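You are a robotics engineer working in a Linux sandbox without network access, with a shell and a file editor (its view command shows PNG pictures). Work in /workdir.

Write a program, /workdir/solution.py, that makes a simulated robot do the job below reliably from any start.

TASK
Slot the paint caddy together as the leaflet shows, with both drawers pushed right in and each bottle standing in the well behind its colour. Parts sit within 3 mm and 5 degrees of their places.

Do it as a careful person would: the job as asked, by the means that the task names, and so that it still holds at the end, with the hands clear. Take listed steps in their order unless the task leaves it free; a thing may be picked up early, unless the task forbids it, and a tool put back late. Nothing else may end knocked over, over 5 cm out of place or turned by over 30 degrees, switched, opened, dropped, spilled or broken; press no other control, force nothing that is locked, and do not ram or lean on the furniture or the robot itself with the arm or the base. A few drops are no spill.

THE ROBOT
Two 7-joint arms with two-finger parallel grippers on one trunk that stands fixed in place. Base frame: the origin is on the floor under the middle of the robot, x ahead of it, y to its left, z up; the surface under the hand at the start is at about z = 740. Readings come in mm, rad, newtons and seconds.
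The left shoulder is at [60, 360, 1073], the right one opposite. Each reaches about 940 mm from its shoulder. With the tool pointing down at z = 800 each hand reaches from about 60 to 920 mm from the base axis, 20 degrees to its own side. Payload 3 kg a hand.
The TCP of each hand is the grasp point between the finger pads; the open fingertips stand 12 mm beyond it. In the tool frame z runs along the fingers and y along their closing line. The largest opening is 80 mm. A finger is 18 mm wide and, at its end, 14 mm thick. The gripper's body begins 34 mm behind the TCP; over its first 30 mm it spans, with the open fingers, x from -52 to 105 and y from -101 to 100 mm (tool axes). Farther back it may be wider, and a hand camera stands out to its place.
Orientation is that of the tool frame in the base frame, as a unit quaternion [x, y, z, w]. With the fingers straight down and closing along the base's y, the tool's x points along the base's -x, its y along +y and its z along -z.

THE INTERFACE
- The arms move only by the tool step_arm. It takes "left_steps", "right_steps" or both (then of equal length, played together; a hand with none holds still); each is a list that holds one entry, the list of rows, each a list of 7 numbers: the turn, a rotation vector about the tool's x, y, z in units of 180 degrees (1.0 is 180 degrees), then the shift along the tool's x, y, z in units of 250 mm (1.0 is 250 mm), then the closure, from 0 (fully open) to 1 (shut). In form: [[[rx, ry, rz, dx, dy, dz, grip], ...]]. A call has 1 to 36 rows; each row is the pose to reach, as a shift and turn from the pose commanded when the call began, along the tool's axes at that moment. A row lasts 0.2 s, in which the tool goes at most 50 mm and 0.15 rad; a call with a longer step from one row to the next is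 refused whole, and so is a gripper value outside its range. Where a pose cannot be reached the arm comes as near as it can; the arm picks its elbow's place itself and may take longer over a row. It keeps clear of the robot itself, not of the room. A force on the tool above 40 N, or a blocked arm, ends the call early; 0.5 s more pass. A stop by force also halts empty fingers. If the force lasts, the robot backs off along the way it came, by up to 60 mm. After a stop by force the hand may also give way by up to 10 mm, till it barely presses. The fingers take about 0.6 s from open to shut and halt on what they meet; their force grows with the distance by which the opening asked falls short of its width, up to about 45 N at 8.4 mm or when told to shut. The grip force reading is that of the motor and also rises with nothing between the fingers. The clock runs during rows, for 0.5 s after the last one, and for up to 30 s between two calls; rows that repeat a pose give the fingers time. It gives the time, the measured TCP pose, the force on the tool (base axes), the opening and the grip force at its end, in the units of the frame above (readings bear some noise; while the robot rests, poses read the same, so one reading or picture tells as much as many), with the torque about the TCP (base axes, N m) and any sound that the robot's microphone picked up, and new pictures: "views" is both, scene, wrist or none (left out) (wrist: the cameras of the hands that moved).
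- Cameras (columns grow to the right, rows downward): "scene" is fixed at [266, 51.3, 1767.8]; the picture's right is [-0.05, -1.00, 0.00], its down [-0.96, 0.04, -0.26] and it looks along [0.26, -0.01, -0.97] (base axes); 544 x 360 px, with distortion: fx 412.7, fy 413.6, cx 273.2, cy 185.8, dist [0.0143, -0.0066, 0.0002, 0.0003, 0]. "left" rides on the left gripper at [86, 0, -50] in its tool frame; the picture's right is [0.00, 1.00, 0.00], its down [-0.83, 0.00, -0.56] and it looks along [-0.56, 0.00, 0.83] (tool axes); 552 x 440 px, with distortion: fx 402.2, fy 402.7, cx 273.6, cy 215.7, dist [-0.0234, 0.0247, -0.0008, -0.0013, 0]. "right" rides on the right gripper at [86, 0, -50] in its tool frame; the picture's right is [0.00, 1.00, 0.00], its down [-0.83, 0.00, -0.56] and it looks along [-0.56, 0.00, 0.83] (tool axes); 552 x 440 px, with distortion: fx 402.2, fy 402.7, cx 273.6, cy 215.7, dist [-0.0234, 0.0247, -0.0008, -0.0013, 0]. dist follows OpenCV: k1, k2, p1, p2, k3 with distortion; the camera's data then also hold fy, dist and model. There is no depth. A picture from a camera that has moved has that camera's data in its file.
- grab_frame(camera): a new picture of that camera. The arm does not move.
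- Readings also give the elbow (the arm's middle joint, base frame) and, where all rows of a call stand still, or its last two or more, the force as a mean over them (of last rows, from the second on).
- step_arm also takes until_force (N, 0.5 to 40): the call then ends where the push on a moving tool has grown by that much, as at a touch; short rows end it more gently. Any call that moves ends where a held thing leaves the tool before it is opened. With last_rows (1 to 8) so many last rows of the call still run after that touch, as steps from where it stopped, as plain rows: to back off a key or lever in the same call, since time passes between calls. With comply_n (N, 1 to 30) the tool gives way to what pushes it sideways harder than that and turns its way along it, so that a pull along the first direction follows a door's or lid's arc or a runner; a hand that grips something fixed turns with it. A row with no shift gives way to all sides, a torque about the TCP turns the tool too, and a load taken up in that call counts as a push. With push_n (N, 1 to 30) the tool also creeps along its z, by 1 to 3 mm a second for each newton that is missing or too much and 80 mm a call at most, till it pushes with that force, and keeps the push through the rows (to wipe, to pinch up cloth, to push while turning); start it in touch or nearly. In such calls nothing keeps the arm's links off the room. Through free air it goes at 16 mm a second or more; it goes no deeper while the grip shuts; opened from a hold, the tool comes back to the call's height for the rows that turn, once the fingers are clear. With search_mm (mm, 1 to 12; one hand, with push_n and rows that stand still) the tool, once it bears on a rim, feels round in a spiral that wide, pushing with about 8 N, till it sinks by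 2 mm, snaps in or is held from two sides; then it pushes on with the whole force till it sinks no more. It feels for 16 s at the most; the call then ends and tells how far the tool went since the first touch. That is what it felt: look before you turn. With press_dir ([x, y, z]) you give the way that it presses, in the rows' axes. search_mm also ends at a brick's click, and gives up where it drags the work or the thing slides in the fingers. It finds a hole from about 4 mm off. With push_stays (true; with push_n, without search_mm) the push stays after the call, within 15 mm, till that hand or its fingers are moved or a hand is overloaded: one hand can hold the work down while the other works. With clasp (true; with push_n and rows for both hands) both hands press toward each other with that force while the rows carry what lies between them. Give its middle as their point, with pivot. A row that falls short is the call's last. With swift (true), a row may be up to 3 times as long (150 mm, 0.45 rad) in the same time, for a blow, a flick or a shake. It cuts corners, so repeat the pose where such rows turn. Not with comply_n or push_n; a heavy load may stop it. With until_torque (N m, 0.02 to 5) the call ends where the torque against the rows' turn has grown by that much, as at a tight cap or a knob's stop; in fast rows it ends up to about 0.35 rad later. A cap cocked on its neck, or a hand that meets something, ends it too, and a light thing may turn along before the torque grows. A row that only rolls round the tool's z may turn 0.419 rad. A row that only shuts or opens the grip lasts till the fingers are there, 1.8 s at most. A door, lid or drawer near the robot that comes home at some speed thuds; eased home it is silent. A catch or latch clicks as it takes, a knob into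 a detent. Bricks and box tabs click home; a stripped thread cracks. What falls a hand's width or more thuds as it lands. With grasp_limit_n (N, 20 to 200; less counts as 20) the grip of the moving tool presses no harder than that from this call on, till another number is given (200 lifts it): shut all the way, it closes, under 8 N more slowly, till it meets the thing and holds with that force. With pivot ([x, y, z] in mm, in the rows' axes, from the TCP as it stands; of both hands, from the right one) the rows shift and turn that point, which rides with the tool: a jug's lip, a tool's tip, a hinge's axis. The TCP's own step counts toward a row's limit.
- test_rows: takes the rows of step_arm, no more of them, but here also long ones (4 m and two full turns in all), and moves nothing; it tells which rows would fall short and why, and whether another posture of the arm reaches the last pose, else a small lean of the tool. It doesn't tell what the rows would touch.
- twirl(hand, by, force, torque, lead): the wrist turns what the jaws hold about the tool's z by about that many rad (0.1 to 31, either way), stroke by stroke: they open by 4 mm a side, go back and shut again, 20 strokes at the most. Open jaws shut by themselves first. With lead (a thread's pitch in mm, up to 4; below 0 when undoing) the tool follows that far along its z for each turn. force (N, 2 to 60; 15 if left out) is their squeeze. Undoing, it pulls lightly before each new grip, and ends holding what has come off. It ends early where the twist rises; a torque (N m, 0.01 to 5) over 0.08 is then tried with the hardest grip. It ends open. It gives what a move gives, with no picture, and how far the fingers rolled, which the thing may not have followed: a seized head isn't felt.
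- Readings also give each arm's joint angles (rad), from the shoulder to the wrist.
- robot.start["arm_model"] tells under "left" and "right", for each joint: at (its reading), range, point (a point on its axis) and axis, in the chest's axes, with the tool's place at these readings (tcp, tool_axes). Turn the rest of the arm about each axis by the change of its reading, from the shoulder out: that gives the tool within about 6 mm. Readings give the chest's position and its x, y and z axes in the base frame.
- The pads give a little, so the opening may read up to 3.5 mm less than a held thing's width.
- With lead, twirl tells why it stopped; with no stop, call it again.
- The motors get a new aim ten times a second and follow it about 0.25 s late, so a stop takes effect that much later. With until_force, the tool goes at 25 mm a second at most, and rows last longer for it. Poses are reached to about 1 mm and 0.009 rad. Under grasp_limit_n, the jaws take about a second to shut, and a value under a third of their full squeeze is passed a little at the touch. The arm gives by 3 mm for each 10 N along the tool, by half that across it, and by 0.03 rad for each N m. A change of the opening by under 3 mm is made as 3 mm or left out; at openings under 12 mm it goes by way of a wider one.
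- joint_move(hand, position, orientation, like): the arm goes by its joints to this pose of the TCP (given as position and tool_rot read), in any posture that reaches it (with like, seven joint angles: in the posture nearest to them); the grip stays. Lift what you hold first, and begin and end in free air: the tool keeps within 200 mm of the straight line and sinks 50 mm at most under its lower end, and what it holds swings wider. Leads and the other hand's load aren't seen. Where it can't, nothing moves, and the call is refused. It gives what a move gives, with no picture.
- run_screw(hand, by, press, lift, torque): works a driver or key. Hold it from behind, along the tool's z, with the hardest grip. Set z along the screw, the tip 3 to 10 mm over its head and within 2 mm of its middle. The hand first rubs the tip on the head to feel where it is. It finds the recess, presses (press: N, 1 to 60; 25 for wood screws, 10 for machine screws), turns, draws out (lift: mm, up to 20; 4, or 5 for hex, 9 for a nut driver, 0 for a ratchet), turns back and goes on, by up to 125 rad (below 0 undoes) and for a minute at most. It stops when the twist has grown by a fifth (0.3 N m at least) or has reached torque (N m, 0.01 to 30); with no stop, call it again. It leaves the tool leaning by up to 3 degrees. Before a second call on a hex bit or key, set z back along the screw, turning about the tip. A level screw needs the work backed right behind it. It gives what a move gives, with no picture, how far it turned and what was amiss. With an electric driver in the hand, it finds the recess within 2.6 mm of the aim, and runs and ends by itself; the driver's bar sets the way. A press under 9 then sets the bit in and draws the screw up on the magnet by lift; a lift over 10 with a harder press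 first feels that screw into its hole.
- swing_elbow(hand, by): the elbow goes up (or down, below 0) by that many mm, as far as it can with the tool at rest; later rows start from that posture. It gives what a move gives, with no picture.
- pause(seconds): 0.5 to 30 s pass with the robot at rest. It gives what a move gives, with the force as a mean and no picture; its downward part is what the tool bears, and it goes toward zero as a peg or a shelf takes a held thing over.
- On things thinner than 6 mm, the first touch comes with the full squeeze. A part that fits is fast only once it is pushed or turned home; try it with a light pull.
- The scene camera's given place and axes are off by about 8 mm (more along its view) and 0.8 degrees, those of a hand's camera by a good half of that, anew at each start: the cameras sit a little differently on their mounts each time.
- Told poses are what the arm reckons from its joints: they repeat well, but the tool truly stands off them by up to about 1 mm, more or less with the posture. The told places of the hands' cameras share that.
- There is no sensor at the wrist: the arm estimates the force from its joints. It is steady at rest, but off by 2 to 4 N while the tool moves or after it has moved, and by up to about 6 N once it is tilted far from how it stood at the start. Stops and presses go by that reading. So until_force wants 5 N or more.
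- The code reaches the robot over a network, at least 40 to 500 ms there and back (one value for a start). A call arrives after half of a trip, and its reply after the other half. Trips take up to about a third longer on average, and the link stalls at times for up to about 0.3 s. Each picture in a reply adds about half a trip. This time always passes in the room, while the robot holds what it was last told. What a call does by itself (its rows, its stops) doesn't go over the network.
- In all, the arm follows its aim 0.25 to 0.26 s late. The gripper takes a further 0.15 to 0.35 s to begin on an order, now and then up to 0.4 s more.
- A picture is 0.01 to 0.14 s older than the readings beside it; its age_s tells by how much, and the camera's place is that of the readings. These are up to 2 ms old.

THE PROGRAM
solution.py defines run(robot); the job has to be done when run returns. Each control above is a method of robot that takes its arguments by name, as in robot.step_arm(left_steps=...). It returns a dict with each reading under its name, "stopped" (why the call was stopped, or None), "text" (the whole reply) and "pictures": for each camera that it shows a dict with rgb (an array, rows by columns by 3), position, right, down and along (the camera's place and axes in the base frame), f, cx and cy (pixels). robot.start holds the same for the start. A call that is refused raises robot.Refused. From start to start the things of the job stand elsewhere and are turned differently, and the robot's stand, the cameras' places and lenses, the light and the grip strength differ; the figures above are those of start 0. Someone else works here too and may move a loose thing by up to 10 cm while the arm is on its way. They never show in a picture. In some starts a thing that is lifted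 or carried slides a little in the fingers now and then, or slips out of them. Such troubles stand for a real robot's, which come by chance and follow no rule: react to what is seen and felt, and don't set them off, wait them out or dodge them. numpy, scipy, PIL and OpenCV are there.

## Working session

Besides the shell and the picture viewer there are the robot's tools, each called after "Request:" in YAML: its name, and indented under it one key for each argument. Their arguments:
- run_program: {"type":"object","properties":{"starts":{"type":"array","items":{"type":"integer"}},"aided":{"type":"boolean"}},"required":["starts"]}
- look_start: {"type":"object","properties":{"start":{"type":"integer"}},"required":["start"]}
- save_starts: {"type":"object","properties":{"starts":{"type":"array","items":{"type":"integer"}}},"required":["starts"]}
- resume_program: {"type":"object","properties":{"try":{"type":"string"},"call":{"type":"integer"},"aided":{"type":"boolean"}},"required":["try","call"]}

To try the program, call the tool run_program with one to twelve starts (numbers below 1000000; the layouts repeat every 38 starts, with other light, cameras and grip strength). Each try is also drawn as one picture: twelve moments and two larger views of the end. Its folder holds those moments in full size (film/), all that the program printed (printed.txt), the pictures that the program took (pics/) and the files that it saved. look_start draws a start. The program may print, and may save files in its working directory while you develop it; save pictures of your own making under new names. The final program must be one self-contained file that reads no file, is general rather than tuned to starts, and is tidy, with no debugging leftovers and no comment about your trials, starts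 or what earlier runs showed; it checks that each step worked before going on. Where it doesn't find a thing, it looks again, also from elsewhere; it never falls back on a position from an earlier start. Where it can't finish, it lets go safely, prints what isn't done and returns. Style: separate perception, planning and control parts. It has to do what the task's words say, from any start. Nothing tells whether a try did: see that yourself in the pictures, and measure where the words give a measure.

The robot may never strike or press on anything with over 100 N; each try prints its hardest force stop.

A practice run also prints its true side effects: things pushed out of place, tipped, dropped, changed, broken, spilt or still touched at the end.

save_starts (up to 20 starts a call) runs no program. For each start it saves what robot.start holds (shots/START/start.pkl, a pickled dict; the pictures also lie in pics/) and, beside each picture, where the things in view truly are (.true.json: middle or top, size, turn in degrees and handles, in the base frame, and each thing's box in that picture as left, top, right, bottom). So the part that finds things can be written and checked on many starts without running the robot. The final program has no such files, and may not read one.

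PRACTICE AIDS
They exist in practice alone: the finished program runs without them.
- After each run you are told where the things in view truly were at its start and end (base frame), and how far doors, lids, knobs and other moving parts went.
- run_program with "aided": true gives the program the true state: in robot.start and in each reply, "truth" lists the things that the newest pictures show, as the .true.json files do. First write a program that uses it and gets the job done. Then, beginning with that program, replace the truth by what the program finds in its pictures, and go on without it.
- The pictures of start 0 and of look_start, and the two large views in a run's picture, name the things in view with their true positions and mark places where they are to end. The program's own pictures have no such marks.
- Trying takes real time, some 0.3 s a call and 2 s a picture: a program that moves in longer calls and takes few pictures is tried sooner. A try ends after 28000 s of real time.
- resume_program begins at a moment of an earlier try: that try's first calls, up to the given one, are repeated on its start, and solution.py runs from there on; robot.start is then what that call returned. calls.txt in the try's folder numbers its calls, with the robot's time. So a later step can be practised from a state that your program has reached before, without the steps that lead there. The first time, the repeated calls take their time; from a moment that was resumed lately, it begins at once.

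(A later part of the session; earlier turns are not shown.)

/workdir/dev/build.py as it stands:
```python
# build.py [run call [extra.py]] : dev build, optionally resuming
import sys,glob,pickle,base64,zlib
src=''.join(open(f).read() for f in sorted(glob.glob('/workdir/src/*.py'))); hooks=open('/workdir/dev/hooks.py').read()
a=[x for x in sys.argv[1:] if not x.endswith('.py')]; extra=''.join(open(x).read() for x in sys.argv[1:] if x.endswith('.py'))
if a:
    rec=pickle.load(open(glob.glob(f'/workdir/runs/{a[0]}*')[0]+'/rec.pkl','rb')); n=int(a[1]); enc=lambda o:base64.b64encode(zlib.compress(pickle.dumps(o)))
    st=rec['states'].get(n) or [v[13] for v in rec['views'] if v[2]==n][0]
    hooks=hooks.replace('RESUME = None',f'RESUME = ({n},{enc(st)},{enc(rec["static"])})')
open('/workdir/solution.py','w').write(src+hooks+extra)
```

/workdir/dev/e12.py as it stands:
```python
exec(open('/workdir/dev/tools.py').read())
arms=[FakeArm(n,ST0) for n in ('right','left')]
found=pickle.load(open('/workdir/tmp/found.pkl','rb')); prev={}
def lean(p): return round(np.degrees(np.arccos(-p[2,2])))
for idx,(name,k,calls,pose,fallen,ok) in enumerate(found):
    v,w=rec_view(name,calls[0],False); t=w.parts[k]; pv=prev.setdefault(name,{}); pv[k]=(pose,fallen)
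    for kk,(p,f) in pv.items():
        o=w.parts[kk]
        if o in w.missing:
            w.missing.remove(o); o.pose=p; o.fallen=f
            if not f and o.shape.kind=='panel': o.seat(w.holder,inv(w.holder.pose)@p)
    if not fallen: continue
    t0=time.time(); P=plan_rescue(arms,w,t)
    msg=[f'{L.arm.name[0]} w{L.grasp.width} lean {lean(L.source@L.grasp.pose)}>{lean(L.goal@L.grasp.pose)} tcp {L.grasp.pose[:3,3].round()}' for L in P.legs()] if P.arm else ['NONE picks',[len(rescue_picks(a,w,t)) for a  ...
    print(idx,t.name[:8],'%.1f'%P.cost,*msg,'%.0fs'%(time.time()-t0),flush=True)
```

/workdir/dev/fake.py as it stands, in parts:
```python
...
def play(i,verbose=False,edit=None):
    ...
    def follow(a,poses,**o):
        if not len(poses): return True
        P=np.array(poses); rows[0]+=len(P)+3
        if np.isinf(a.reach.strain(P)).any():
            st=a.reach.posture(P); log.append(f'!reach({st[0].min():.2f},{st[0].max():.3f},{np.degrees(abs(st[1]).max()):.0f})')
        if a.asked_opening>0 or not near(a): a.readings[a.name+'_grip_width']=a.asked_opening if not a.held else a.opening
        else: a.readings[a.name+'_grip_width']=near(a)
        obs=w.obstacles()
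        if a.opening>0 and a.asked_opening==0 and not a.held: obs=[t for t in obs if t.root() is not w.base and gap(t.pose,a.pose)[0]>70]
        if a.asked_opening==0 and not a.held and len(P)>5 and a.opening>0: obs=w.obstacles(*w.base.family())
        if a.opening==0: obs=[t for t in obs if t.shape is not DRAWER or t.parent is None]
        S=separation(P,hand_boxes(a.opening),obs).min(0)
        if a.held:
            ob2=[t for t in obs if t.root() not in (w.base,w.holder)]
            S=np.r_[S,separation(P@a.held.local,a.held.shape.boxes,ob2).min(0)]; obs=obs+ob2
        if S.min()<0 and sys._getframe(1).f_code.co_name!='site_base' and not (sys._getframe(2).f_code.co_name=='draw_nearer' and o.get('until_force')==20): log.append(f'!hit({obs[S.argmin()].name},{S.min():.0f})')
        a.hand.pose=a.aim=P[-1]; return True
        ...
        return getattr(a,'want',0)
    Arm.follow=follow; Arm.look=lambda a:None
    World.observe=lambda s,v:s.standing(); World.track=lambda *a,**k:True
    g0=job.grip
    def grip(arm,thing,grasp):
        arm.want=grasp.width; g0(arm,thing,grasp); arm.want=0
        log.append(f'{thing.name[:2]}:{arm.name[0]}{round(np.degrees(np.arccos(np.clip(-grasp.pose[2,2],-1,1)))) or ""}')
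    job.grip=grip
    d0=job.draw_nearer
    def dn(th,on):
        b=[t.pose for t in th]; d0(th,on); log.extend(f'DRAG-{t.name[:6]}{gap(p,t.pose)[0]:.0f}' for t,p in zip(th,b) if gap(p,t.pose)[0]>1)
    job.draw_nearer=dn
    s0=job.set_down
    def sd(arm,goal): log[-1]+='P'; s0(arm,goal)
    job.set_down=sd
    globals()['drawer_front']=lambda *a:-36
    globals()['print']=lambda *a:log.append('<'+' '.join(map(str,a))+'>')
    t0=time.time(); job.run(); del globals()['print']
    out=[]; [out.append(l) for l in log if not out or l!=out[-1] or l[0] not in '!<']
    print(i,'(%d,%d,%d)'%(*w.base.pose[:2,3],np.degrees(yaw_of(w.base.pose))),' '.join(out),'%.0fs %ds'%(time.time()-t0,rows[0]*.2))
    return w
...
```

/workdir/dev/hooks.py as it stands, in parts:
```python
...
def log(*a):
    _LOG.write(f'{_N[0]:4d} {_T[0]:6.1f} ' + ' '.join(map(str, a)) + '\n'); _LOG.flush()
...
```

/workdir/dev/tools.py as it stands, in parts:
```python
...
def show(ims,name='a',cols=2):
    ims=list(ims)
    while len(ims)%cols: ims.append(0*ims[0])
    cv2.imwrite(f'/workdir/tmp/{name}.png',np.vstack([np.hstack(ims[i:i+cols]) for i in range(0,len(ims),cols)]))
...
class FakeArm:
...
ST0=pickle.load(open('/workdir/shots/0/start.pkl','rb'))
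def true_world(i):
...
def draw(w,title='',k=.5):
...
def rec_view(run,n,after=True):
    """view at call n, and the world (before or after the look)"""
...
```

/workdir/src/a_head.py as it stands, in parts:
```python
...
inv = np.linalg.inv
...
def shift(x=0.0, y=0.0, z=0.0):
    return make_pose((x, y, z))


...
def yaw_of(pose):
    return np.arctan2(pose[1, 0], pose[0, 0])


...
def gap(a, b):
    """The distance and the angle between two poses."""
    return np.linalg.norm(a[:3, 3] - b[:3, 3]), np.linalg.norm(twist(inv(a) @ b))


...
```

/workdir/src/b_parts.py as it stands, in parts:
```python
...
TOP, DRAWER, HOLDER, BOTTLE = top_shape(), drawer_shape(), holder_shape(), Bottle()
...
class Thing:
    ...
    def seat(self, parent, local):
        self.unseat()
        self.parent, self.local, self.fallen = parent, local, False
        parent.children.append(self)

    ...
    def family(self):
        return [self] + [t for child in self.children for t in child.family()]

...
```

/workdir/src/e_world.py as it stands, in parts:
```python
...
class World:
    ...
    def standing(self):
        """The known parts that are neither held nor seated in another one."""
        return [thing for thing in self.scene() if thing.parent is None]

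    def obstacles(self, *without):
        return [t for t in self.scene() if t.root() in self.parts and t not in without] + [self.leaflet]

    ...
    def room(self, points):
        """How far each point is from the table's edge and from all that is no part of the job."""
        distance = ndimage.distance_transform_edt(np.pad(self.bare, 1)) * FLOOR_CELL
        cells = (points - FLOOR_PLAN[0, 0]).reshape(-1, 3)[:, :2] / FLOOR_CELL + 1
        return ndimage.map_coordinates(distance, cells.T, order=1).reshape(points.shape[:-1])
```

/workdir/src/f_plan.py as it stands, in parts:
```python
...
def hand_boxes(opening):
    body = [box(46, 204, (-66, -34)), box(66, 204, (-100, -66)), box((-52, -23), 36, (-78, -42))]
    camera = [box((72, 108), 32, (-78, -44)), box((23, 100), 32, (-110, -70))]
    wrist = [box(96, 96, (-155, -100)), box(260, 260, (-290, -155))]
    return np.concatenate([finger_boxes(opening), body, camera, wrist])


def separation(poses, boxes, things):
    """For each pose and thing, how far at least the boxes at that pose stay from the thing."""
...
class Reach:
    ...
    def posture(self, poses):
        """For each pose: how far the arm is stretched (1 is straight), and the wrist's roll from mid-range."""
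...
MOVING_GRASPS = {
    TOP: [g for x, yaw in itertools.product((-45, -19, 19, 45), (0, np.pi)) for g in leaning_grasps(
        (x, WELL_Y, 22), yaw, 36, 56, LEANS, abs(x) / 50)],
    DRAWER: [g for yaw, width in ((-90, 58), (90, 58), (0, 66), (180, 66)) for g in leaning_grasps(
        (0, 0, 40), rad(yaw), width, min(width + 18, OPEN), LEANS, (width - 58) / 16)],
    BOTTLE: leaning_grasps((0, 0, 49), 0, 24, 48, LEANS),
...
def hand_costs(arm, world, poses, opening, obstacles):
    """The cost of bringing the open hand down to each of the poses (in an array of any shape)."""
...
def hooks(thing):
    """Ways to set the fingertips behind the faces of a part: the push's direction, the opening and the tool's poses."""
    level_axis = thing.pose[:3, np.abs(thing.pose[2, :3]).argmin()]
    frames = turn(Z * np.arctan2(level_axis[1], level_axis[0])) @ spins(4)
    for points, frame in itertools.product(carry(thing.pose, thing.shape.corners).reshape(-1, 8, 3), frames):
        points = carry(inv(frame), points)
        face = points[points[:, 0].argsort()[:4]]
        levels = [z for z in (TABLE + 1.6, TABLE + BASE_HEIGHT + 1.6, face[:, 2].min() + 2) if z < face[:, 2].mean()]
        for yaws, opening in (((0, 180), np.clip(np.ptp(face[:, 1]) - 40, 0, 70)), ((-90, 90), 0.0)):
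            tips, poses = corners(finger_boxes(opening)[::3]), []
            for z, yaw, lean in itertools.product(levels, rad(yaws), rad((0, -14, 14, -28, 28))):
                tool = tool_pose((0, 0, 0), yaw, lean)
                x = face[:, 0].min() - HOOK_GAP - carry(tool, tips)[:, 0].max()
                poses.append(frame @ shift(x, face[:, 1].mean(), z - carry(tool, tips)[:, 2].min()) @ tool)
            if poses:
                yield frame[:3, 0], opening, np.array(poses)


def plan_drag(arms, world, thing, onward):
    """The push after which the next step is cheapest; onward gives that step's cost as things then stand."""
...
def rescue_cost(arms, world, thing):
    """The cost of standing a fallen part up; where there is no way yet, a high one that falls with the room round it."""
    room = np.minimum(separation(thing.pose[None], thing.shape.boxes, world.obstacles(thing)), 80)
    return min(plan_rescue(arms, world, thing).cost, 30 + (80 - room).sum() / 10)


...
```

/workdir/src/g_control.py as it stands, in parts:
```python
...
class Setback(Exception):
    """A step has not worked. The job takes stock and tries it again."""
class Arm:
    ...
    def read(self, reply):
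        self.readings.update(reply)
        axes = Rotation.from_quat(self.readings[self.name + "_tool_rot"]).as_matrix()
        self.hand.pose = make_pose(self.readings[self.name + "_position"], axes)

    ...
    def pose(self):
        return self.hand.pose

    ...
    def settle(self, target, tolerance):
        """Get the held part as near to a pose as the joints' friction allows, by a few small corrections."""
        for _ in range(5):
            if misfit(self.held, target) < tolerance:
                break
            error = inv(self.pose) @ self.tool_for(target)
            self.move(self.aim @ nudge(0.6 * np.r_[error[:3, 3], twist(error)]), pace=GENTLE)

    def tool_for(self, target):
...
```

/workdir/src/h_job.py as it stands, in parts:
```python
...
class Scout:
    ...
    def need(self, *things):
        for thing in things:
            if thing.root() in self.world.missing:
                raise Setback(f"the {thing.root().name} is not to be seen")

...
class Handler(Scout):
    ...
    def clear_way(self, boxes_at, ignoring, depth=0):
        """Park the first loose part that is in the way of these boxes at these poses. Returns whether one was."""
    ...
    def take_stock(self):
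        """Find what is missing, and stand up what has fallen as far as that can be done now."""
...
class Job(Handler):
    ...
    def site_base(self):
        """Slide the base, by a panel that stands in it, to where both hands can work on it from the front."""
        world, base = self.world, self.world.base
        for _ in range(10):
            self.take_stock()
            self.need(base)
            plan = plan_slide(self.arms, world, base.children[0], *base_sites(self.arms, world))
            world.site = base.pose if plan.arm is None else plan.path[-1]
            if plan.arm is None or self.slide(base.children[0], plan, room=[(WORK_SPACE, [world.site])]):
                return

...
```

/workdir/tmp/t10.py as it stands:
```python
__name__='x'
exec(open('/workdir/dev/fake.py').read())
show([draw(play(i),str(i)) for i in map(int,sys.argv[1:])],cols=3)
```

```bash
sub(K,"    j.kept_free = [marker(p, WORK_SPACE.boxes) for p in st['kept']]; j.taken_from = st['taken'] and (None if st['taken'][0] is None else allp[st['taken'][0]], st['taken'][1]); vars(j).update(st['plain'])","    w.site = st.get('site', st['kept'][0] if st.get('kept') else None); j.taken_from = st['taken'] if 'once' in st else None; j.once_done = st.get('once', {'survey of the table', 'placing of the holder'})\n    for t, f in zip(allp, st.get('fallen', [])): t.fallen = f")
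sub(K,"('fit_part', 'site_base', 'fit_drawer', 'recover', 'inspect')","('fit_part', 'site_base', 'fit_drawer', 'recover', 'inspect', 'bring_holder_near', 'make_room', 'park', 'push')")
sub(K,"    if sys._getframe(1).f_code.co_name in ('confirm', 'inspect'):","    if sys._getframe(1).f_code.co_name == 'is_seated':")
sub(K,"_df0 = drawer_front","""_sf0 = World.search_fallen
def _sf(w, views, thing, centre):
    _sf0(w, views, thing, centre); log('SPACE', thing.name, 'MISSING' if thing in w.missing else 'fallen' if thing.fallen else thing.parent and thing.parent.name, thing.pose[:3, 3], 'tilt', np.degrees(np.arccos(thing.pose[2, 2])).round())
World.search_fallen = _sf
_pk0 = Job.pick
def _pk(s, thing, plan):
    log('PICK', thing.name, '%.1f' % plan.cost, *[f'{L.arm.name[0]} w{L.grasp.width} lean {np.degrees(np.arccos(-(L.source @ L.grasp.pose)[2, 2])):.0f}>{np.degrees(np.arccos(-(L.goal @ L.grasp.pose)[2, 2])):.0f} tcp {L.grasp.pose[:3, 3].round()}' for L in plan.legs()]); return _pk0(s, thing, plan)
Job.pick = _pk
_df0 = drawer_front""")
sub(K,"""    if RESUME:
        _N[0] = RESUME[0]; return _restore(s, pickle.loads(zlib.decompress(base64.b64decode(RESUME[1]))))
""","    if RESUME: return\n")
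sub(K,"    job = _JOB[0] = Job(p)\n","    job = _JOB[0] = Job(p)\n    if RESUME: _N[0] = RESUME[0]; _restore(job, pickle.loads(zlib.decompress(base64.b64decode(RESUME[1]))))\n")
T='/workdir/dev/tools.py'
sub(T,"    w.missing=[allp[k] for k in st['missing']];","    for t,f in zip(allp,st.get('fallen',[])): t.fallen=f\n    w.site=st.get('site'); w.missing=[allp[k] for k in st['missing']];")
E
grep -h "LOOK.*enter_drawer" runs/019*/log.txt | grep -v "hover\|line_up\|grip" | cut -c1-110 | head -20
```

```text
 206  450.1 r LOOK fit_drawer>enter_drawer base:0.5/0.4 HELD drawer d=[-0.04  0.01  0.11] r=[ 0.03  0.26 -0.07
 237  522.8 r LOOK fit_drawer>enter_drawer base:0.4/0.1 HELD drawer d=[-0.01  0.    0.01] r=[ 0.02  0.14 -0.05
 147  243.3 r LOOK fit_drawer>enter_drawer base:3.0/0.9 HELD drawer d=[-0.01 -0.02  0.  ] r=[-0.    0.19 -0.02
 152  247.3 r LOOK fit_drawer>enter_drawer HELD drawer d=[-0.   -0.05 -0.01] r=[-0.02  0.    0.  ] sup=[  0.56
 160  317.0 r LOOK fit_drawer>enter_drawer base:0.7/0.2 HELD drawer d=[-0.01 -0.    0.02] r=[-0.    0.13  0.  
 185  370.4 r LOOK enter_drawer>fetch>park>set_down red bottle:0.9/0.0 HELD drawer d=[-0.23  0.1  -0.11] r=[-0
 190  379.2 r LOOK enter_drawer>fetch>park>set_down drawer:0.4/0.3  cpu0.0
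 208  418.0 r LOOK fit_drawer>enter_drawer base:0.1/0.1 HELD drawer d=[ 0.01  0.03 -0.05] r=[ 0.02  0.04 -0.02
 195  305.0 r LOOK fit_drawer>enter_drawer base:0.6/0.1 HELD drawer d=[-0.02  0.01  0.01] r=[ 0.    0.11 -0.03
 234  366.5 r LOOK fit_drawer>enter_drawer base:0.2/0.2 HELD drawer d=[-0.01  0.01 -0.01] r=[-0.    0.12  0.02
 160  260.9 r LOOK fit_drawer>enter_drawer base:2.3/0.4 HELD drawer d=[-0.02 -0.06  0.09] r=[-0.05  0.38  0.04
 165  264.8 r LOOK fit_drawer>enter_drawer base:0.7/0.2 HELD drawer d=[-0.04  0.04  0.09] r=[0.01 0.28 0.02] s
 191  309.6 r LOOK enter_drawer>fetch>park>set_down HELD drawer d=[0.12 0.06 0.29] r=[0.01 0.07 0.05] sup=[ 1.
 196  316.9 r LOOK enter_drawer>fetch>park>set_down drawer:0.7/0.3  cpu0.0
 214  346.4 r LOOK fit_drawer>enter_drawer base:0.6/0.2 HELD drawer d=[-0.01 -0.01  0.02] r=[-0.02  0.17  0.04
 141  243.9 r LOOK enter_drawer>fetch>park>set_down red bottle:0.4/0.0 HELD drawer d=[0.05 0.22 0.19] r=[0.21 
 146  252.0 r LOOK enter_drawer>fetch>park>set_down drawer:0.6/0.4 drawer:0.5/0.2 red bottle:0.4/0.0  cpu0.1
 165  288.8 r LOOK fit_drawer>enter_drawer base:0.6/0.2 HELD drawer d=[-0.02 -0.04  0.01] r=[-0.01  0.14 -0.02
 214  377.8 r LOOK fit_drawer>enter_drawer base:0.7/0.2 HELD drawer d=[-0.03  0.06  0.14] r=[0.04 0.37 0.  ] s
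 148  287.5 r LOOK fit_drawer>enter_drawer base:3.0/0.2 HELD drawer d=[ 0.    0.08 -0.06] r=[ 0.05 -0.08 -0.06
```

```bash
cd /workdir && python - <<'E'
def sub(path, old, new):
    s=open(path).read(); assert s.count(old)==1, (path, s.count(old), old[:60]); open(path,'w').write(s.replace(old,new))
H='/workdir/src/h_job.py'
sub(H,'''        self.need(base)
        if self.clear_way([(hand_boxes(0), base.pose @ stroke)], base.family()):
            raise Setback("the way to the drawer had to be cleared")
''','''        for _ in range(5):
            self.take_stock()
            self.need(base)
            if not self.clear_way([(hand_boxes(0), base.pose @ stroke)], base.family()):
                break
''')
F='/workdir/dev/fake.py'
sub(F,"sys._getframe(1).f_code.co_name!='site_base' and not (sys._getframe(2).f_code.co_name=='draw_nearer' and o.get('until_force')==20)","sys._getframe(1).f_code.co_name!='slide' and not (sys._getframe(2).f_code.co_name=='push' and o.get('until_force')==20)")
sub(F,"""    d0=job.draw_nearer
    def dn(th,on):
        b=[t.pose for t in th]; d0(th,on); log.extend(f'DRAG-{t.name[:6]}{gap(p,t.pose)[0]:.0f}' for t,p in zip(th,b) if gap(p,t.pose)[0]>1)
    job.draw_nearer=dn
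""","""    d0=job.push
    def dn(th,on):
        b=[t.pose for t in th]; out=d0(th,on); log.extend(f'DRAG-{t.name[:6]}{gap(p,t.pose)[0]:.0f}' for t,p in zip(th,b) if gap(p,t.pose)[0]>1); return out
    job.push=dn
    l0=job.slide
    def sl(h,p,**k):
        out=l0(h,p,**k)
        if out: log[-1]+='S'+h.parent.name[-6:-5]+'%.0f'%gap(p.path[0],p.path[-1])[0]
        return out
    job.slide=sl
    m0=job.make_room
    def mr(): n=len(log); m0(); log.extend(['ROOM']*(len(log)>n))
    job.make_room=mr
""")
sub(F,"log.append('<'+' '.join(map(str,a))+'>')","log.append('<'+' '.join(map(str,a))+'>') if 'put together' not in a[0] else 0")
E
(python dev/fake.py $(seq 0 2 37) > tmp/f0.txt 2>&1 &  python dev/fake.py $(seq 1 2 37) > tmp/f1.txt 2>&1; wait); sort -n tmp/f0.txt tmp/f1.txt | cut -c1-260
```

```text
0 (499,59,-75) sh:l sh:rS7 sh:l sh:l ba:l to:r dr:r15 dr:r15 bl:r gr:r re:l 2s 325s
1 (640,-20,-105) sh:l sh:lS100 sh:l sh:l ba:l to:r dr:r15 dr:rP dr:r15 bl:l30 gr:r30 re:r 2s 347s
2 (622,-8,-94) sh:l sh:l sh:l ba:l to:r15 dr:r15 dr:rP dr:r15 bl:r15 gr:l re:l30 2s 343s
3 (499,-79,-105) sh:l sh:rS97 sh:l sh:l ba:l to:r dr:r15 dr:rP dr:r15 bl:l gr:l re:l15 2s 344s
4 (420,120,-89) sh:l sh:rS123 sh:l sh:l ba:l to:r dr:r15 dr:r15 bl:l gr:l re:r 2s 327s
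5 (660,-100,-89) sh:l sh:rS26 sh:l sh:l15 ba:l to:r15 dr:l15 dr:r15P dr:r15 bl:r gr:r re:r 2s 366s
6 (580,20,-89) sh:l15 sh:rS237 sh:l sh:l ba:l DRAG-top35 to:r dr:r15 dr:rP dr:r15 bl:r gr:l30 re:r 8s 387s
7 (500,0,-74) sh:l sh:rS38 sh:l sh:l ba:l to:r dr:r15 dr:rP dr:r15 bl:l15 gr:l re:l 2s 344s
8 (500,20,-75) sh:r gr:rP sh:rS190 sh:l sh:l ba:l to:r dr:r15 dr:rP dr:r15 bl:r gr:r re:r 2s 375s
9 (500,159,-135) sh:l sh:lS218 sh:l sh:l ba:l to:r dr:r15 dr:r15 !reach(0.90,0.907,28) bl:l gr:l re:l 2s 312s
10 (700,-79,-59) sh:r sh:rS40 re:r15P ROOM sh:l sh:r15 ba:l to:r dr:r15 dr:r15 !reach(0.64,0.658,165) !reach(0.66,0.662,165) !reach(0.67,0.690,165) bl:r gr:r re:r 2s 364s
11 (639,-79,-105) sh:r to:rP sh:rS92 sh:l sh:l ba:l to:r dr:r15 dr:r15 bl:r gr:r15 re:r 2s 350s
12 (660,-40,-89) sh:l dr:rP sh:rS49 sh:l sh:l ba:l DRAG-top35 to:r15 dr:r15 dr:r15 bl:l gr:l15 re:l 4s 372s
13 (719,60,-89) sh:l gr:lP sh:lS33 to:r15P ROOM sh:l sh:l ba:l15 to:r dr:r15 dr:r15 bl:l gr:l re:l 2s 404s
14 (560,-60,-89) sh:l sh:rS19 sh:l sh:l ba:l to:r dr:r15 dr:rP dr:r15 bl:l15 gr:r re:r 2s 375s
15 (540,160,-44) sh:l sh:lS270 sh:l sh:l ba:l to:r30P to:r dr:r15 dr:r15 bl:r30 gr:l re:r15 2s 358s
16 (660,20,-75) sh:l sh:rS49 gr:r15P ROOM sh:l sh:l ba:l to:r30P to:r dr:r15 dr:rP dr:r15 bl:r gr:r re:r15 3s 398s
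17 (580,-20,-119) sh:l sh:rS75 sh:l sh:l ba:l to:r15 dr:rP dr:r15 dr:rP dr:r15 bl:r gr:r re:r 2s 379s
18 (619,-19,-105) sh:l sh:rS24 sh:l sh:l ba:l to:r dr:r15 dr:rP dr:r15 bl:r gr:l15 re:r15 2s 375s
19 (460,100,-44) sh:l sh:rS265 sh:l sh:l ba:l to:r dr:r15 dr:rP dr:r15 bl:r15 gr:l re:l 2s 368s
20 (720,-60,-89) sh:r re:rP dr:rP sh:rS17 sh:l sh:l15 ba:l15 to:r15 dr:r15 dr:r15 bl:r gr:l15 re:r 4s 389s
21 (579,20,-89) sh:l sh:rS18 sh:l sh:l ba:l to:r dr:r15 dr:r15 bl:r15 gr:l30 re:r 1s 344s
22 (659,-79,-120) sh:r gr:lP sh:rS100 sh:l sh:l ba:l to:r dr:r15 dr:rP dr:r15 bl:r15 gr:l re:r 3s 375s
23 (499,-79,-119) sh:r gr:lP sh:rS200 sh:l sh:l ba:l to:r dr:r15 dr:rP dr:r15 bl:r gr:l re:r15 2s 397s
24 (520,-40,-75) sh:l sh:rS28 sh:l sh:l ba:l to:r dr:r15 dr:rP dr:r15 bl:r gr:l15 re:r 2s 363s
25 (500,80,-59) sh:l sh:rS161 sh:l sh:l ba:l to:r dr:r15 dr:r15 bl:l gr:l15 re:r15 1s 335s
26 (680,60,-75) sh:l bl:rP sh:lS57 sh:l sh:l ba:l to:r dr:r15 dr:r15 bl:l gr:l re:l 2s 354s
27 (500,20,-104) sh:l sh:rS42 sh:l sh:l ba:l to:r30 dr:r15 dr:rP dr:r15 bl:l gr:l15 re:l 2s 349s
28 (560,0,-105) sh:lSh34 sh:l sh:rS29 sh:l sh:l ba:l to:r30 !reach(0.88,0.894,159) dr:r15 dr:rP dr:r15 bl:r gr:l re:r 4s 377s
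29 (680,80,-90) sh:l sh:lS59 sh:l sh:l ba:l to:r15P to:r dr:r15 dr:r15 bl:l15 gr:l re:l 2s 348s
30 (580,-80,-105) sh:r re:lP gr:rP sh:rS126 sh:l sh:r ba:l to:r dr:r15 dr:rP dr:r15 bl:l15 gr:r re:l 3s 415s
31 (540,-19,-74) sh:l sh:rS16 sh:l sh:l ba:l re:rP to:l30 dr:r15 dr:rP dr:r15 bl:l gr:l15 re:r 2s 401s
32 (659,-40,-75) sh:r gr:lP sh:rS106 sh:l sh:r ba:l to:r15 dr:r15 dr:r15P dr:r15 <blue bottle: the blue bottle is out of reach> <Not done: blue bottle, green bottle, red bottle, last check> 29s 312s
33 (539,119,-60) sh:l15 sh:rS276 sh:l sh:l ba:l to:rP to:r dr:r15 dr:rP dr:r15 bl:r gr:r re:r15 2s 391s
34 (540,-19,-75) sh:l sh:rS36 sh:l sh:l ba:r to:r15P to:r dr:r15 dr:l15 bl:r gr:l re:l15 2s 364s
35 (660,-19,-120) sh:l re:rP bl:lP sh:lS117 dr:r30P ROOM sh:l sh:l ba:l15 <top: the top is out of reach> <Not done: top, first drawer, second drawer, blue bottle, green bottle, red bottle, last check> 25s 196s
36 (480,80,-75) sh:l sh:rS205 sh:l sh:l ba:l to:r dr:r15 dr:r15 bl:r gr:l re:r 1s 350s
37 (660,-80,-74) sh:r gr:lP bl:rP sh:rS84 sh:l sh:r ba:r to:r dr:r15 dr:rP dr:r15 bl:r gr:l re:r 3s 419s
```

```bash
cd /workdir && cat > tmp/v.py <<'E'
exec(open('/workdir/dev/tools.py').read())
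ims=[]
for i in (32,35,13):
    w,ok=true_world(i); ims.append(draw(w,str(i))); print(i,ok,[(t.name,t.pose[:2,3].round().tolist(),round(np.degrees(yaw_of(t.pose)))) for t in w.standing()],w.leaflet.pose[:2,3],np.degrees(yaw_of(w.leaflet.pose)))
for i in (32,35,13):
    im=cv2.imread(f'/workdir/shots/{i}/pics/000_scene.png'); ims.append(cv2.resize(im[:280,90:452],(440,340)))
show(ims,cols=3)
E
python tmp/v.py
```

```text
32 True [('panel holder', [595.0, 148.0], -70), ('top', [421.0, -228.0], 94), ('base', [755.0, -87.0], -14), ('drawer', [771.0, -283.0], 134), ('drawer', [607.0, -263.0], -86), ('red bottle', [740.0, 43.0], -138), ('green bottle', [572.0, -70.0], 103), ('blue bottle', [936.0, -319.0], 152)] [864.6 -90. ] -93.43774677078494
35 True [('panel holder', [777.0, 156.0], -72), ('top', [891.0, -233.0], -76), ('base', [774.0, -47.0], -66), ('drawer', [651.0, -201.0], -78), ('drawer', [718.0, -328.0], -11), ('red bottle', [654.0, -39.0], 97), ('green bottle', [616.0, -133.0], 9), ('blue bottle', [629.0, 14.0], 87)] [972. -40.] -89.99999999999999
13 True [('panel holder', [711.0, 264.0], -106), ('top', [756.0, -121.0], -84), ('base', [687.0, 65.0], -167), ('drawer', [620.0, -104.0], 18), ('drawer', [526.0, -240.0], 37), ('red bottle', [474.0, 20.0], -99), ('green bottle', [570.0, 118.0], -77), ('blue bottle', [521.0, -67.0], 47)] [831.  10.] -89.99999999999999
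```

View /workdir/tmp/a.png

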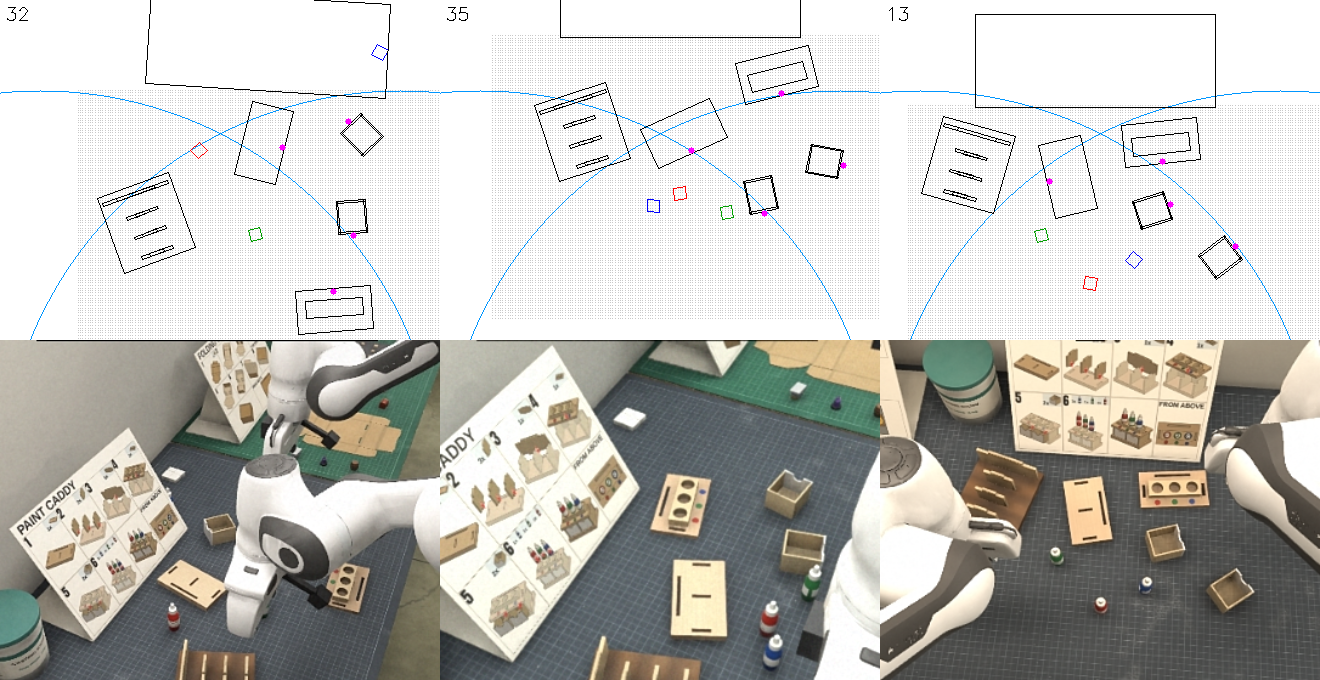

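```bash
cd /workdir && cat > tmp/v.py <<'E'
exec(open('/workdir/dev/tools.py').read())
arms=[FakeArm(n,ST0) for n in ('right','left')]
w,ok=true_world(35); t=w.top; ob=w.obstacles(t)
for d,op,S in hooks(t):
    a=arms[0]; st=a.reach.posture(S); c=hand_costs(a,w,S,op,ob); own=separation(S,hand_boxes(op),[t]).min(1); lf=separation(S,hand_boxes(op),[w.leaflet]).min(1)
    if d[0]<-.5: print(d,op,'\n str',st[0].round(3)[-10:],'\n roll',np.degrees(st[1]).round()[-10:],'\n own',own.round()[-10:],'\n leaf',lf.round()[-10:],'\n c',c[-10:])
    else: print(d,op,c.min())
for g in MOVING_GRASPS[TOP][:7]: P=(t.pose@g.pose)[None]; print(arms[0].reach.posture(P)[0],end='')
E
python tmp/v.py
```

```text
[ 0.24 -0.97  0.  ] 46.000000000000114 inf
[ 0.24 -0.97  0.  ] 0.0 0.3215933452974713
[0.97 0.24 0.  ] 70.0 0.36501529774614455
[0.97 0.24 0.  ] 0.0 0.772606320983647
[-0.24  0.97  0.  ] 46.000000000000114 inf
[-0.24  0.97  0.  ] 0.0 1.0597544754661776
[-0.97 -0.24  0.  ] 70.0 
 str [1.14 1.08 1.21 1.04 1.29 1.14 1.21 1.08 1.29 1.04] 
 roll [140. 141. 140. 142. 139. -40. -40. -39. -41. -38.] 
 own [5. 8. 5. 8. 5. 5. 5. 8. 5. 2.] 
 leaf [ -57.  -35. -101.  -10. -142.  -55. -101.   -7. -142.   -4.] 
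 c [inf inf inf inf inf inf inf inf inf inf]
[-0.97 -0.24  0.  ] 0.0 
 str [1.14 1.14 1.15 1.14 1.17 1.14 1.15 1.14 1.17 1.14] 
 roll [  50.   43.   56.   36.   62. -130. -124. -137. -118. -144.] 
 own [5. 5. 5. 5. 5. 5. 5. 5. 5. 5.] 
 leaf [ -62.  -58.  -81.  -54. -104.  -62.  -81.  -58. -104.  -54.] 
 c [inf inf inf inf inf inf inf inf inf inf]
[ 0.24 -0.97  0.  ] 0.0 inf
[ 0.24 -0.97  0.  ] 0.0 0.18964843616452134
[0.97 0.24 0.  ] 70.0 0.2570570909304948
[0.97 0.24 0.  ] 0.0 1.950845731281243
[-0.24  0.97  0.  ] 0.0 inf
[-0.24  0.97  0.  ] 0.0 0.6128667665285751
[-0.97 -0.24  0.  ] 70.0 
 str [1.09 1.04 1.17 1.   1.25 1.09 1.17 1.04 1.25 1.  ] 
 roll [140. 141. 140. 143. 140. -40. -40. -39. -40. -37.] 
 own [2. 2. 2. 2. 2. 2. 2. 2. 2. 2.] 
 leaf [ -28.   -6.  -72.   19. -113.  -26.  -72.   21. -113.   25.] 
 c [inf inf inf inf inf inf inf inf inf inf]
[-0.97 -0.24  0.  ] 0.0 
 str [1.1  1.1  1.11 1.1  1.12 1.1  1.11 1.1  1.12 1.1 ] 
 roll [  50.   43.   57.   36.   62. -130. -123. -137. -118. -144.] 
 own [2. 2. 2. 2. 2. 2. 2. 2. 2. 2.] 
 leaf [-34. -29. -52. -26. -75. -34. -52. -29. -75. -26.] 
 c [inf inf inf inf inf inf inf inf inf inf]
[1.05][1.05][1.05][1.06][1.05][1.08][1.06]
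```

```bash
cd /workdir && sed -i 's/rad((0, -14, 14, -28, 28))/rad((0, -14, 14, -28, 28, -40, 40))/' src/f_plan.py && python dev/fake.py 35 6 12 | cut -c1-250; python - <<'E'
s=open('/workdir/dev/e12.py').read()
s=s.replace("    print(idx,","""    if not P.arm:
        for _ in range(3):
            D=plan_drag(arms,w,t,lambda:rescue_cost(arms,w,t))
            if D.arm is None: msg.append('NO DRAG'); break
            t.pose=shift(*D.way)@t.pose; msg.append(f'drag {D.arm.name[0]} {D.way[:2].round()} op{D.opening:.0f} lean{lean(D.start)} z{D.start[2,3]:.0f} c{D.cost:.1f}')
            if D.cost<28: break
    else: continue
    print(idx,""")
open('/workdir/tmp/v.py','w').write(s)
E
python tmp/v.py; python dev/build.py
```

```text
35 (660,-19,-120) sh:l re:rP bl:lP sh:lS117 dr:r30P ROOM sh:l sh:l ba:l15 DRAG-top75 to:r dr:r15 dr:r15 bl:l gr:l re:r 7s 438s
6 (580,20,-89) sh:l15 sh:rS237 sh:l sh:l ba:l DRAG-top35 to:r dr:r15 dr:rP dr:r15 bl:r gr:l30 re:r 8s 387s
12 (660,-40,-89) sh:l dr:rP sh:rS49 sh:l sh:l ba:l DRAG-top35 to:r15 dr:r15 dr:r15 bl:l gr:l15 re:l 4s 372s
0 back pan inf NONE picks [0, 0] [0.] drag l [ 11. -16.] op0 lean0 z756 c46.4 drag l [16. 11.] op40 lean0 z776 c45.4 drag l [ 11. -16.] op0 lean0 z756 c45.8 2s
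17 short pa inf NONE picks [0, 0] [ 0. inf] drag l [20.  3.] op0 lean0 z770 c56.0 NO DRAG 1s
18 back pan inf NONE picks [0, 0] [0.] drag l [35.  4.] op70 lean14 z793 c50.7 NO DRAG 3s
24 short pa inf NONE picks [0, 0] [0.] NO DRAG 1s
29 green bo inf NONE picks [0, 0] [0.4  0.42 0.38] drag r [10. 17.] op0 lean28 z762 c5.3 6s
30 blue bot inf NONE picks [0, 0] [0.86 0.92 0.96] NO DRAG 1s
33 back pan inf NONE picks [0, 0] [0.] drag l [  8. -18.] op1 lean14 z774 c55.1 drag l [-8. 18.] op1 lean0 z772 c54.9 drag l [  8. -18.] op1 lean14 z774 c55.1 2s
37 blue bot inf NONE picks [0, 0] [1.06 1.08 1.1 ] drag r [-19.   7.] op0 lean14 z763 c56.4 NO DRAG 2s
```

```bash
cd /workdir && cat > tmp/v.py <<'E'
exec(open('/workdir/dev/tools.py').read())
arms=[FakeArm(n,ST0) for n in ('right','left')]
found=pickle.load(open('/workdir/tmp/found.pkl','rb'))
def case(idx):
    name,k,calls,pose,fallen,ok=found[idx]; v,w=rec_view(name,calls[0],False)
    for n2,kk,_,p,f,_ in found[:idx+1]:
        o=w.parts[kk]
        if n2==name and o in w.missing:
            w.missing.remove(o); o.pose=p; o.fallen=f
            if not f and o.shape.kind=='panel': o.seat(w.holder,inv(w.holder.pose)@p)
    return w,w.parts[k]
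if __name__=='__main__':
  ims=[]
  for idx in (0,24,37):
    w,t=case(idx); ob=w.obstacles(t); print(idx,'room',w.room(t.pose[:3,3])); ims.append(draw(w,str(idx)))
    for d,op,S in hooks(t):
        own=separation(S,hand_boxes(op),[t]).min(1)>=1.5
        print(' ',d[:2],round(op),[np.where(own,hand_costs(a,w,S,op,ob),np.inf).min().round(1).item() for a in arms],'rooms',w.room(t.pose[:3,3]+np.outer((20,55),d)).round(),'sep',[separation((shift(*k*d)@t.pose)[None],t.shape.boxes,ob).min().round(1).item() for k in (0,5,20,55)])
  show(ims,cols=3)
E
cp tmp/v.py dev/cases.py; python tmp/v.py | head -60
```

```text
0 room 95.02858752667976
  [-0.57  0.82] 3 [inf, inf] rooms [79. 56.] sep [-0.1, -0.1, -0.1, -0.2]
  [-0.57  0.82] 0 [inf, inf] rooms [79. 56.] sep [-0.1, -0.1, -0.1, -0.2]
  [-0.82 -0.57] 70 [inf, 0.0] rooms [107. 133.] sep [-0.1, -2.0, -7.7, -16.7]
  [-0.82 -0.57] 0 [inf, inf] rooms [107. 133.] sep [-0.1, -2.0, -7.7, -16.7]
  [ 0.57 -0.82] 3 [inf, inf] rooms [111.  93.] sep [-0.1, -0.1, -0.1, 0.0]
  [ 0.57 -0.82] 0 [inf, 0.3] rooms [111.  93.] sep [-0.1, -0.1, -0.1, 0.0]
  [0.82 0.57] 70 [inf, 0.7] rooms [84. 65.] sep [-0.1, 1.8, 7.5, 39.5]
  [0.82 0.57] 0 [inf, inf] rooms [84. 65.] sep [-0.1, 1.8, 7.5, 39.5]
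  [-0.57  0.82] 18 [inf, inf] rooms [79. 56.] sep [-0.1, -0.1, -0.1, -0.2]
  [-0.57  0.82] 0 [inf, inf] rooms [79. 56.] sep [-0.1, -0.1, -0.1, -0.2]
  [-0.82 -0.57] 40 [inf, 0.0] rooms [107. 133.] sep [-0.1, -2.0, -7.7, -16.7]
  [-0.82 -0.57] 0 [inf, inf] rooms [107. 133.] sep [-0.1, -2.0, -7.7, -16.7]
  [ 0.57 -0.82] 18 [inf, inf] rooms [111.  93.] sep [-0.1, -0.1, -0.1, 0.0]
  [ 0.57 -0.82] 0 [inf, inf] rooms [111.  93.] sep [-0.1, -0.1, -0.1, 0.0]
  [0.82 0.57] 40 [inf, 0.3] rooms [84. 65.] sep [-0.1, 1.8, 7.5, 39.5]
  [0.82 0.57] 0 [inf, inf] rooms [84. 65.] sep [-0.1, 1.8, 7.5, 39.5]
24 room 191.91140556163384
  [ 0.55 -0.84] 4 [inf, inf] rooms [179. 159.] sep [-0.1, 4.3, 17.3, 21.5]
  [ 0.55 -0.84] 0 [inf, inf] rooms [179. 159.] sep [-0.1, 4.3, 17.3, 21.5]
  [0.84 0.55] 26 [1.7, 0.2] rooms [178. 149.] sep [-0.1, -2.6, -6.4, -6.2]
  [0.84 0.55] 0 [inf, inf] rooms [178. 149.] sep [-0.1, -2.6, -6.4, -6.2]
  [-0.55  0.84] 4 [6.1, 6.1] rooms [206. 225.] sep [-0.1, -4.4, -6.5, -6.6]
  [-0.55  0.84] 0 [0.0, 0.0] rooms [206. 225.] sep [-0.1, -4.4, -6.5, -6.6]
  [-0.84 -0.55] 26 [inf, inf] rooms [207. 235.] sep [-0.1, 2.4, 9.8, -6.1]
  [-0.84 -0.55] 0 [inf, inf] rooms [207. 235.] sep [-0.1, 2.4, 9.8, -6.1]
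  [ 0.55 -0.84] 20 [inf, inf] rooms [179. 159.] sep [-0.1, 4.3, 17.3, 21.5]
  [ 0.55 -0.84] 0 [inf, inf] rooms [179. 159.] sep [-0.1, 4.3, 17.3, 21.5]
  [0.84 0.55] 0 [0.2, 0.2] rooms [178. 149.] sep [-0.1, -2.6, -6.4, -6.2]
  [0.84 0.55] 0 [0.4, 0.4] rooms [178. 149.] sep [-0.1, -2.6, -6.4, -6.2]
  [-0.55  0.84] 20 [inf, inf] rooms [206. 225.] sep [-0.1, -4.4, -6.5, -6.6]
  [-0.55  0.84] 0 [inf, inf] rooms [206. 225.] sep [-0.1, -4.4, -6.5, -6.6]
  [-0.84 -0.55] 0 [inf, inf] rooms [207. 235.] sep [-0.1, 2.4, 9.8, -6.1]
  [-0.84 -0.55] 0 [inf, inf] rooms [207. 235.] sep [-0.1, 2.4, 9.8, -6.1]
37 room 42.198848106019824
  [-0.37 -0.93] 0 [inf, inf] rooms [50. 62.] sep [24.5, 26.1, 27.1, -0.9]
  [-0.37 -0.93] 0 [inf, inf] rooms [50. 62.] sep [24.5, 26.1, 27.1, -0.9]
  [ 0.93 -0.37] 10 [6.1, 6.5] rooms [24.  0.] sep [24.5, 20.2, 7.6, -21.9]
  [ 0.93 -0.37] 0 [inf, inf] rooms [24.  0.] sep [24.5, 20.2, 7.6, -21.9]
  [0.37 0.93] 0 [inf, inf] rooms [35. 22.] sep [24.5, 22.8, 17.8, 6.2]
  [0.37 0.93] 0 [inf, inf] rooms [35. 22.] sep [24.5, 22.8, 17.8, 6.2]
  [-0.93  0.37] 10 [inf, inf] rooms [61. 94.] sep [24.5, 24.2, 10.3, -17.3]
  [-0.93  0.37] 0 [inf, inf] rooms [61. 94.] sep [24.5, 24.2, 10.3, -17.3]
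  [-0.37 -0.93] 0 [inf, inf] rooms [50. 62.] sep [24.5, 26.1, 27.1, -0.9]
  [-0.37 -0.93] 0 [inf, inf] rooms [50. 62.] sep [24.5, 26.1, 27.1, -0.9]
  [ 0.93 -0.37] 0 [6.0, 6.7] rooms [24.  0.] sep [24.5, 20.2, 7.6, -21.9]
  [ 0.93 -0.37] 0 [6.0, inf] rooms [24.  0.] sep [24.5, 20.2, 7.6, -21.9]
  [0.37 0.93] 0 [inf, inf] rooms [35. 22.] sep [24.5, 22.8, 17.8, 6.2]
  [0.37 0.93] 0 [inf, inf] rooms [35. 22.] sep [24.5, 22.8, 17.8, 6.2]
  [-0.93  0.37] 0 [inf, inf] rooms [61. 94.] sep [24.5, 24.2, 10.3, -17.3]
  [-0.93  0.37] 0 [inf, inf] rooms [61. 94.] sep [24.5, 24.2, 10.3, -17.3]
  [-0.37 -0.93] 0 [inf, inf] rooms [50. 62.] sep [24.5, 26.1, 27.1, -0.9]
  [-0.37 -0.93] 0 [inf, inf] rooms [50. 62.] sep [24.5, 26.1, 27.1, -0.9]
  [ 0.93 -0.37] 0 [6.0, 7.0] rooms [24.  0.] sep [24.5, 20.2, 7.6, -21.9]
  [ 0.93 -0.37] 0 [inf, inf] rooms [24.  0.] sep [24.5, 20.2, 7.6, -21.9]
  [0.37 0.93] 0 [6.5, inf] rooms [35. 22.] sep [24.5, 22.8, 17.8, 6.2]
  [0.37 0.93] 0 [6.0, inf] rooms [35. 22.] sep [24.5, 22.8, 17.8, 6.2]
  [-0.93  0.37] 0 [6.0, inf] rooms [61. 94.] sep [24.5, 24.2, 10.3, -17.3]
  [-0.93  0.37] 0 [inf, inf] rooms [61. 94.] sep [24.5, 24.2, 10.3, -17.3]
```

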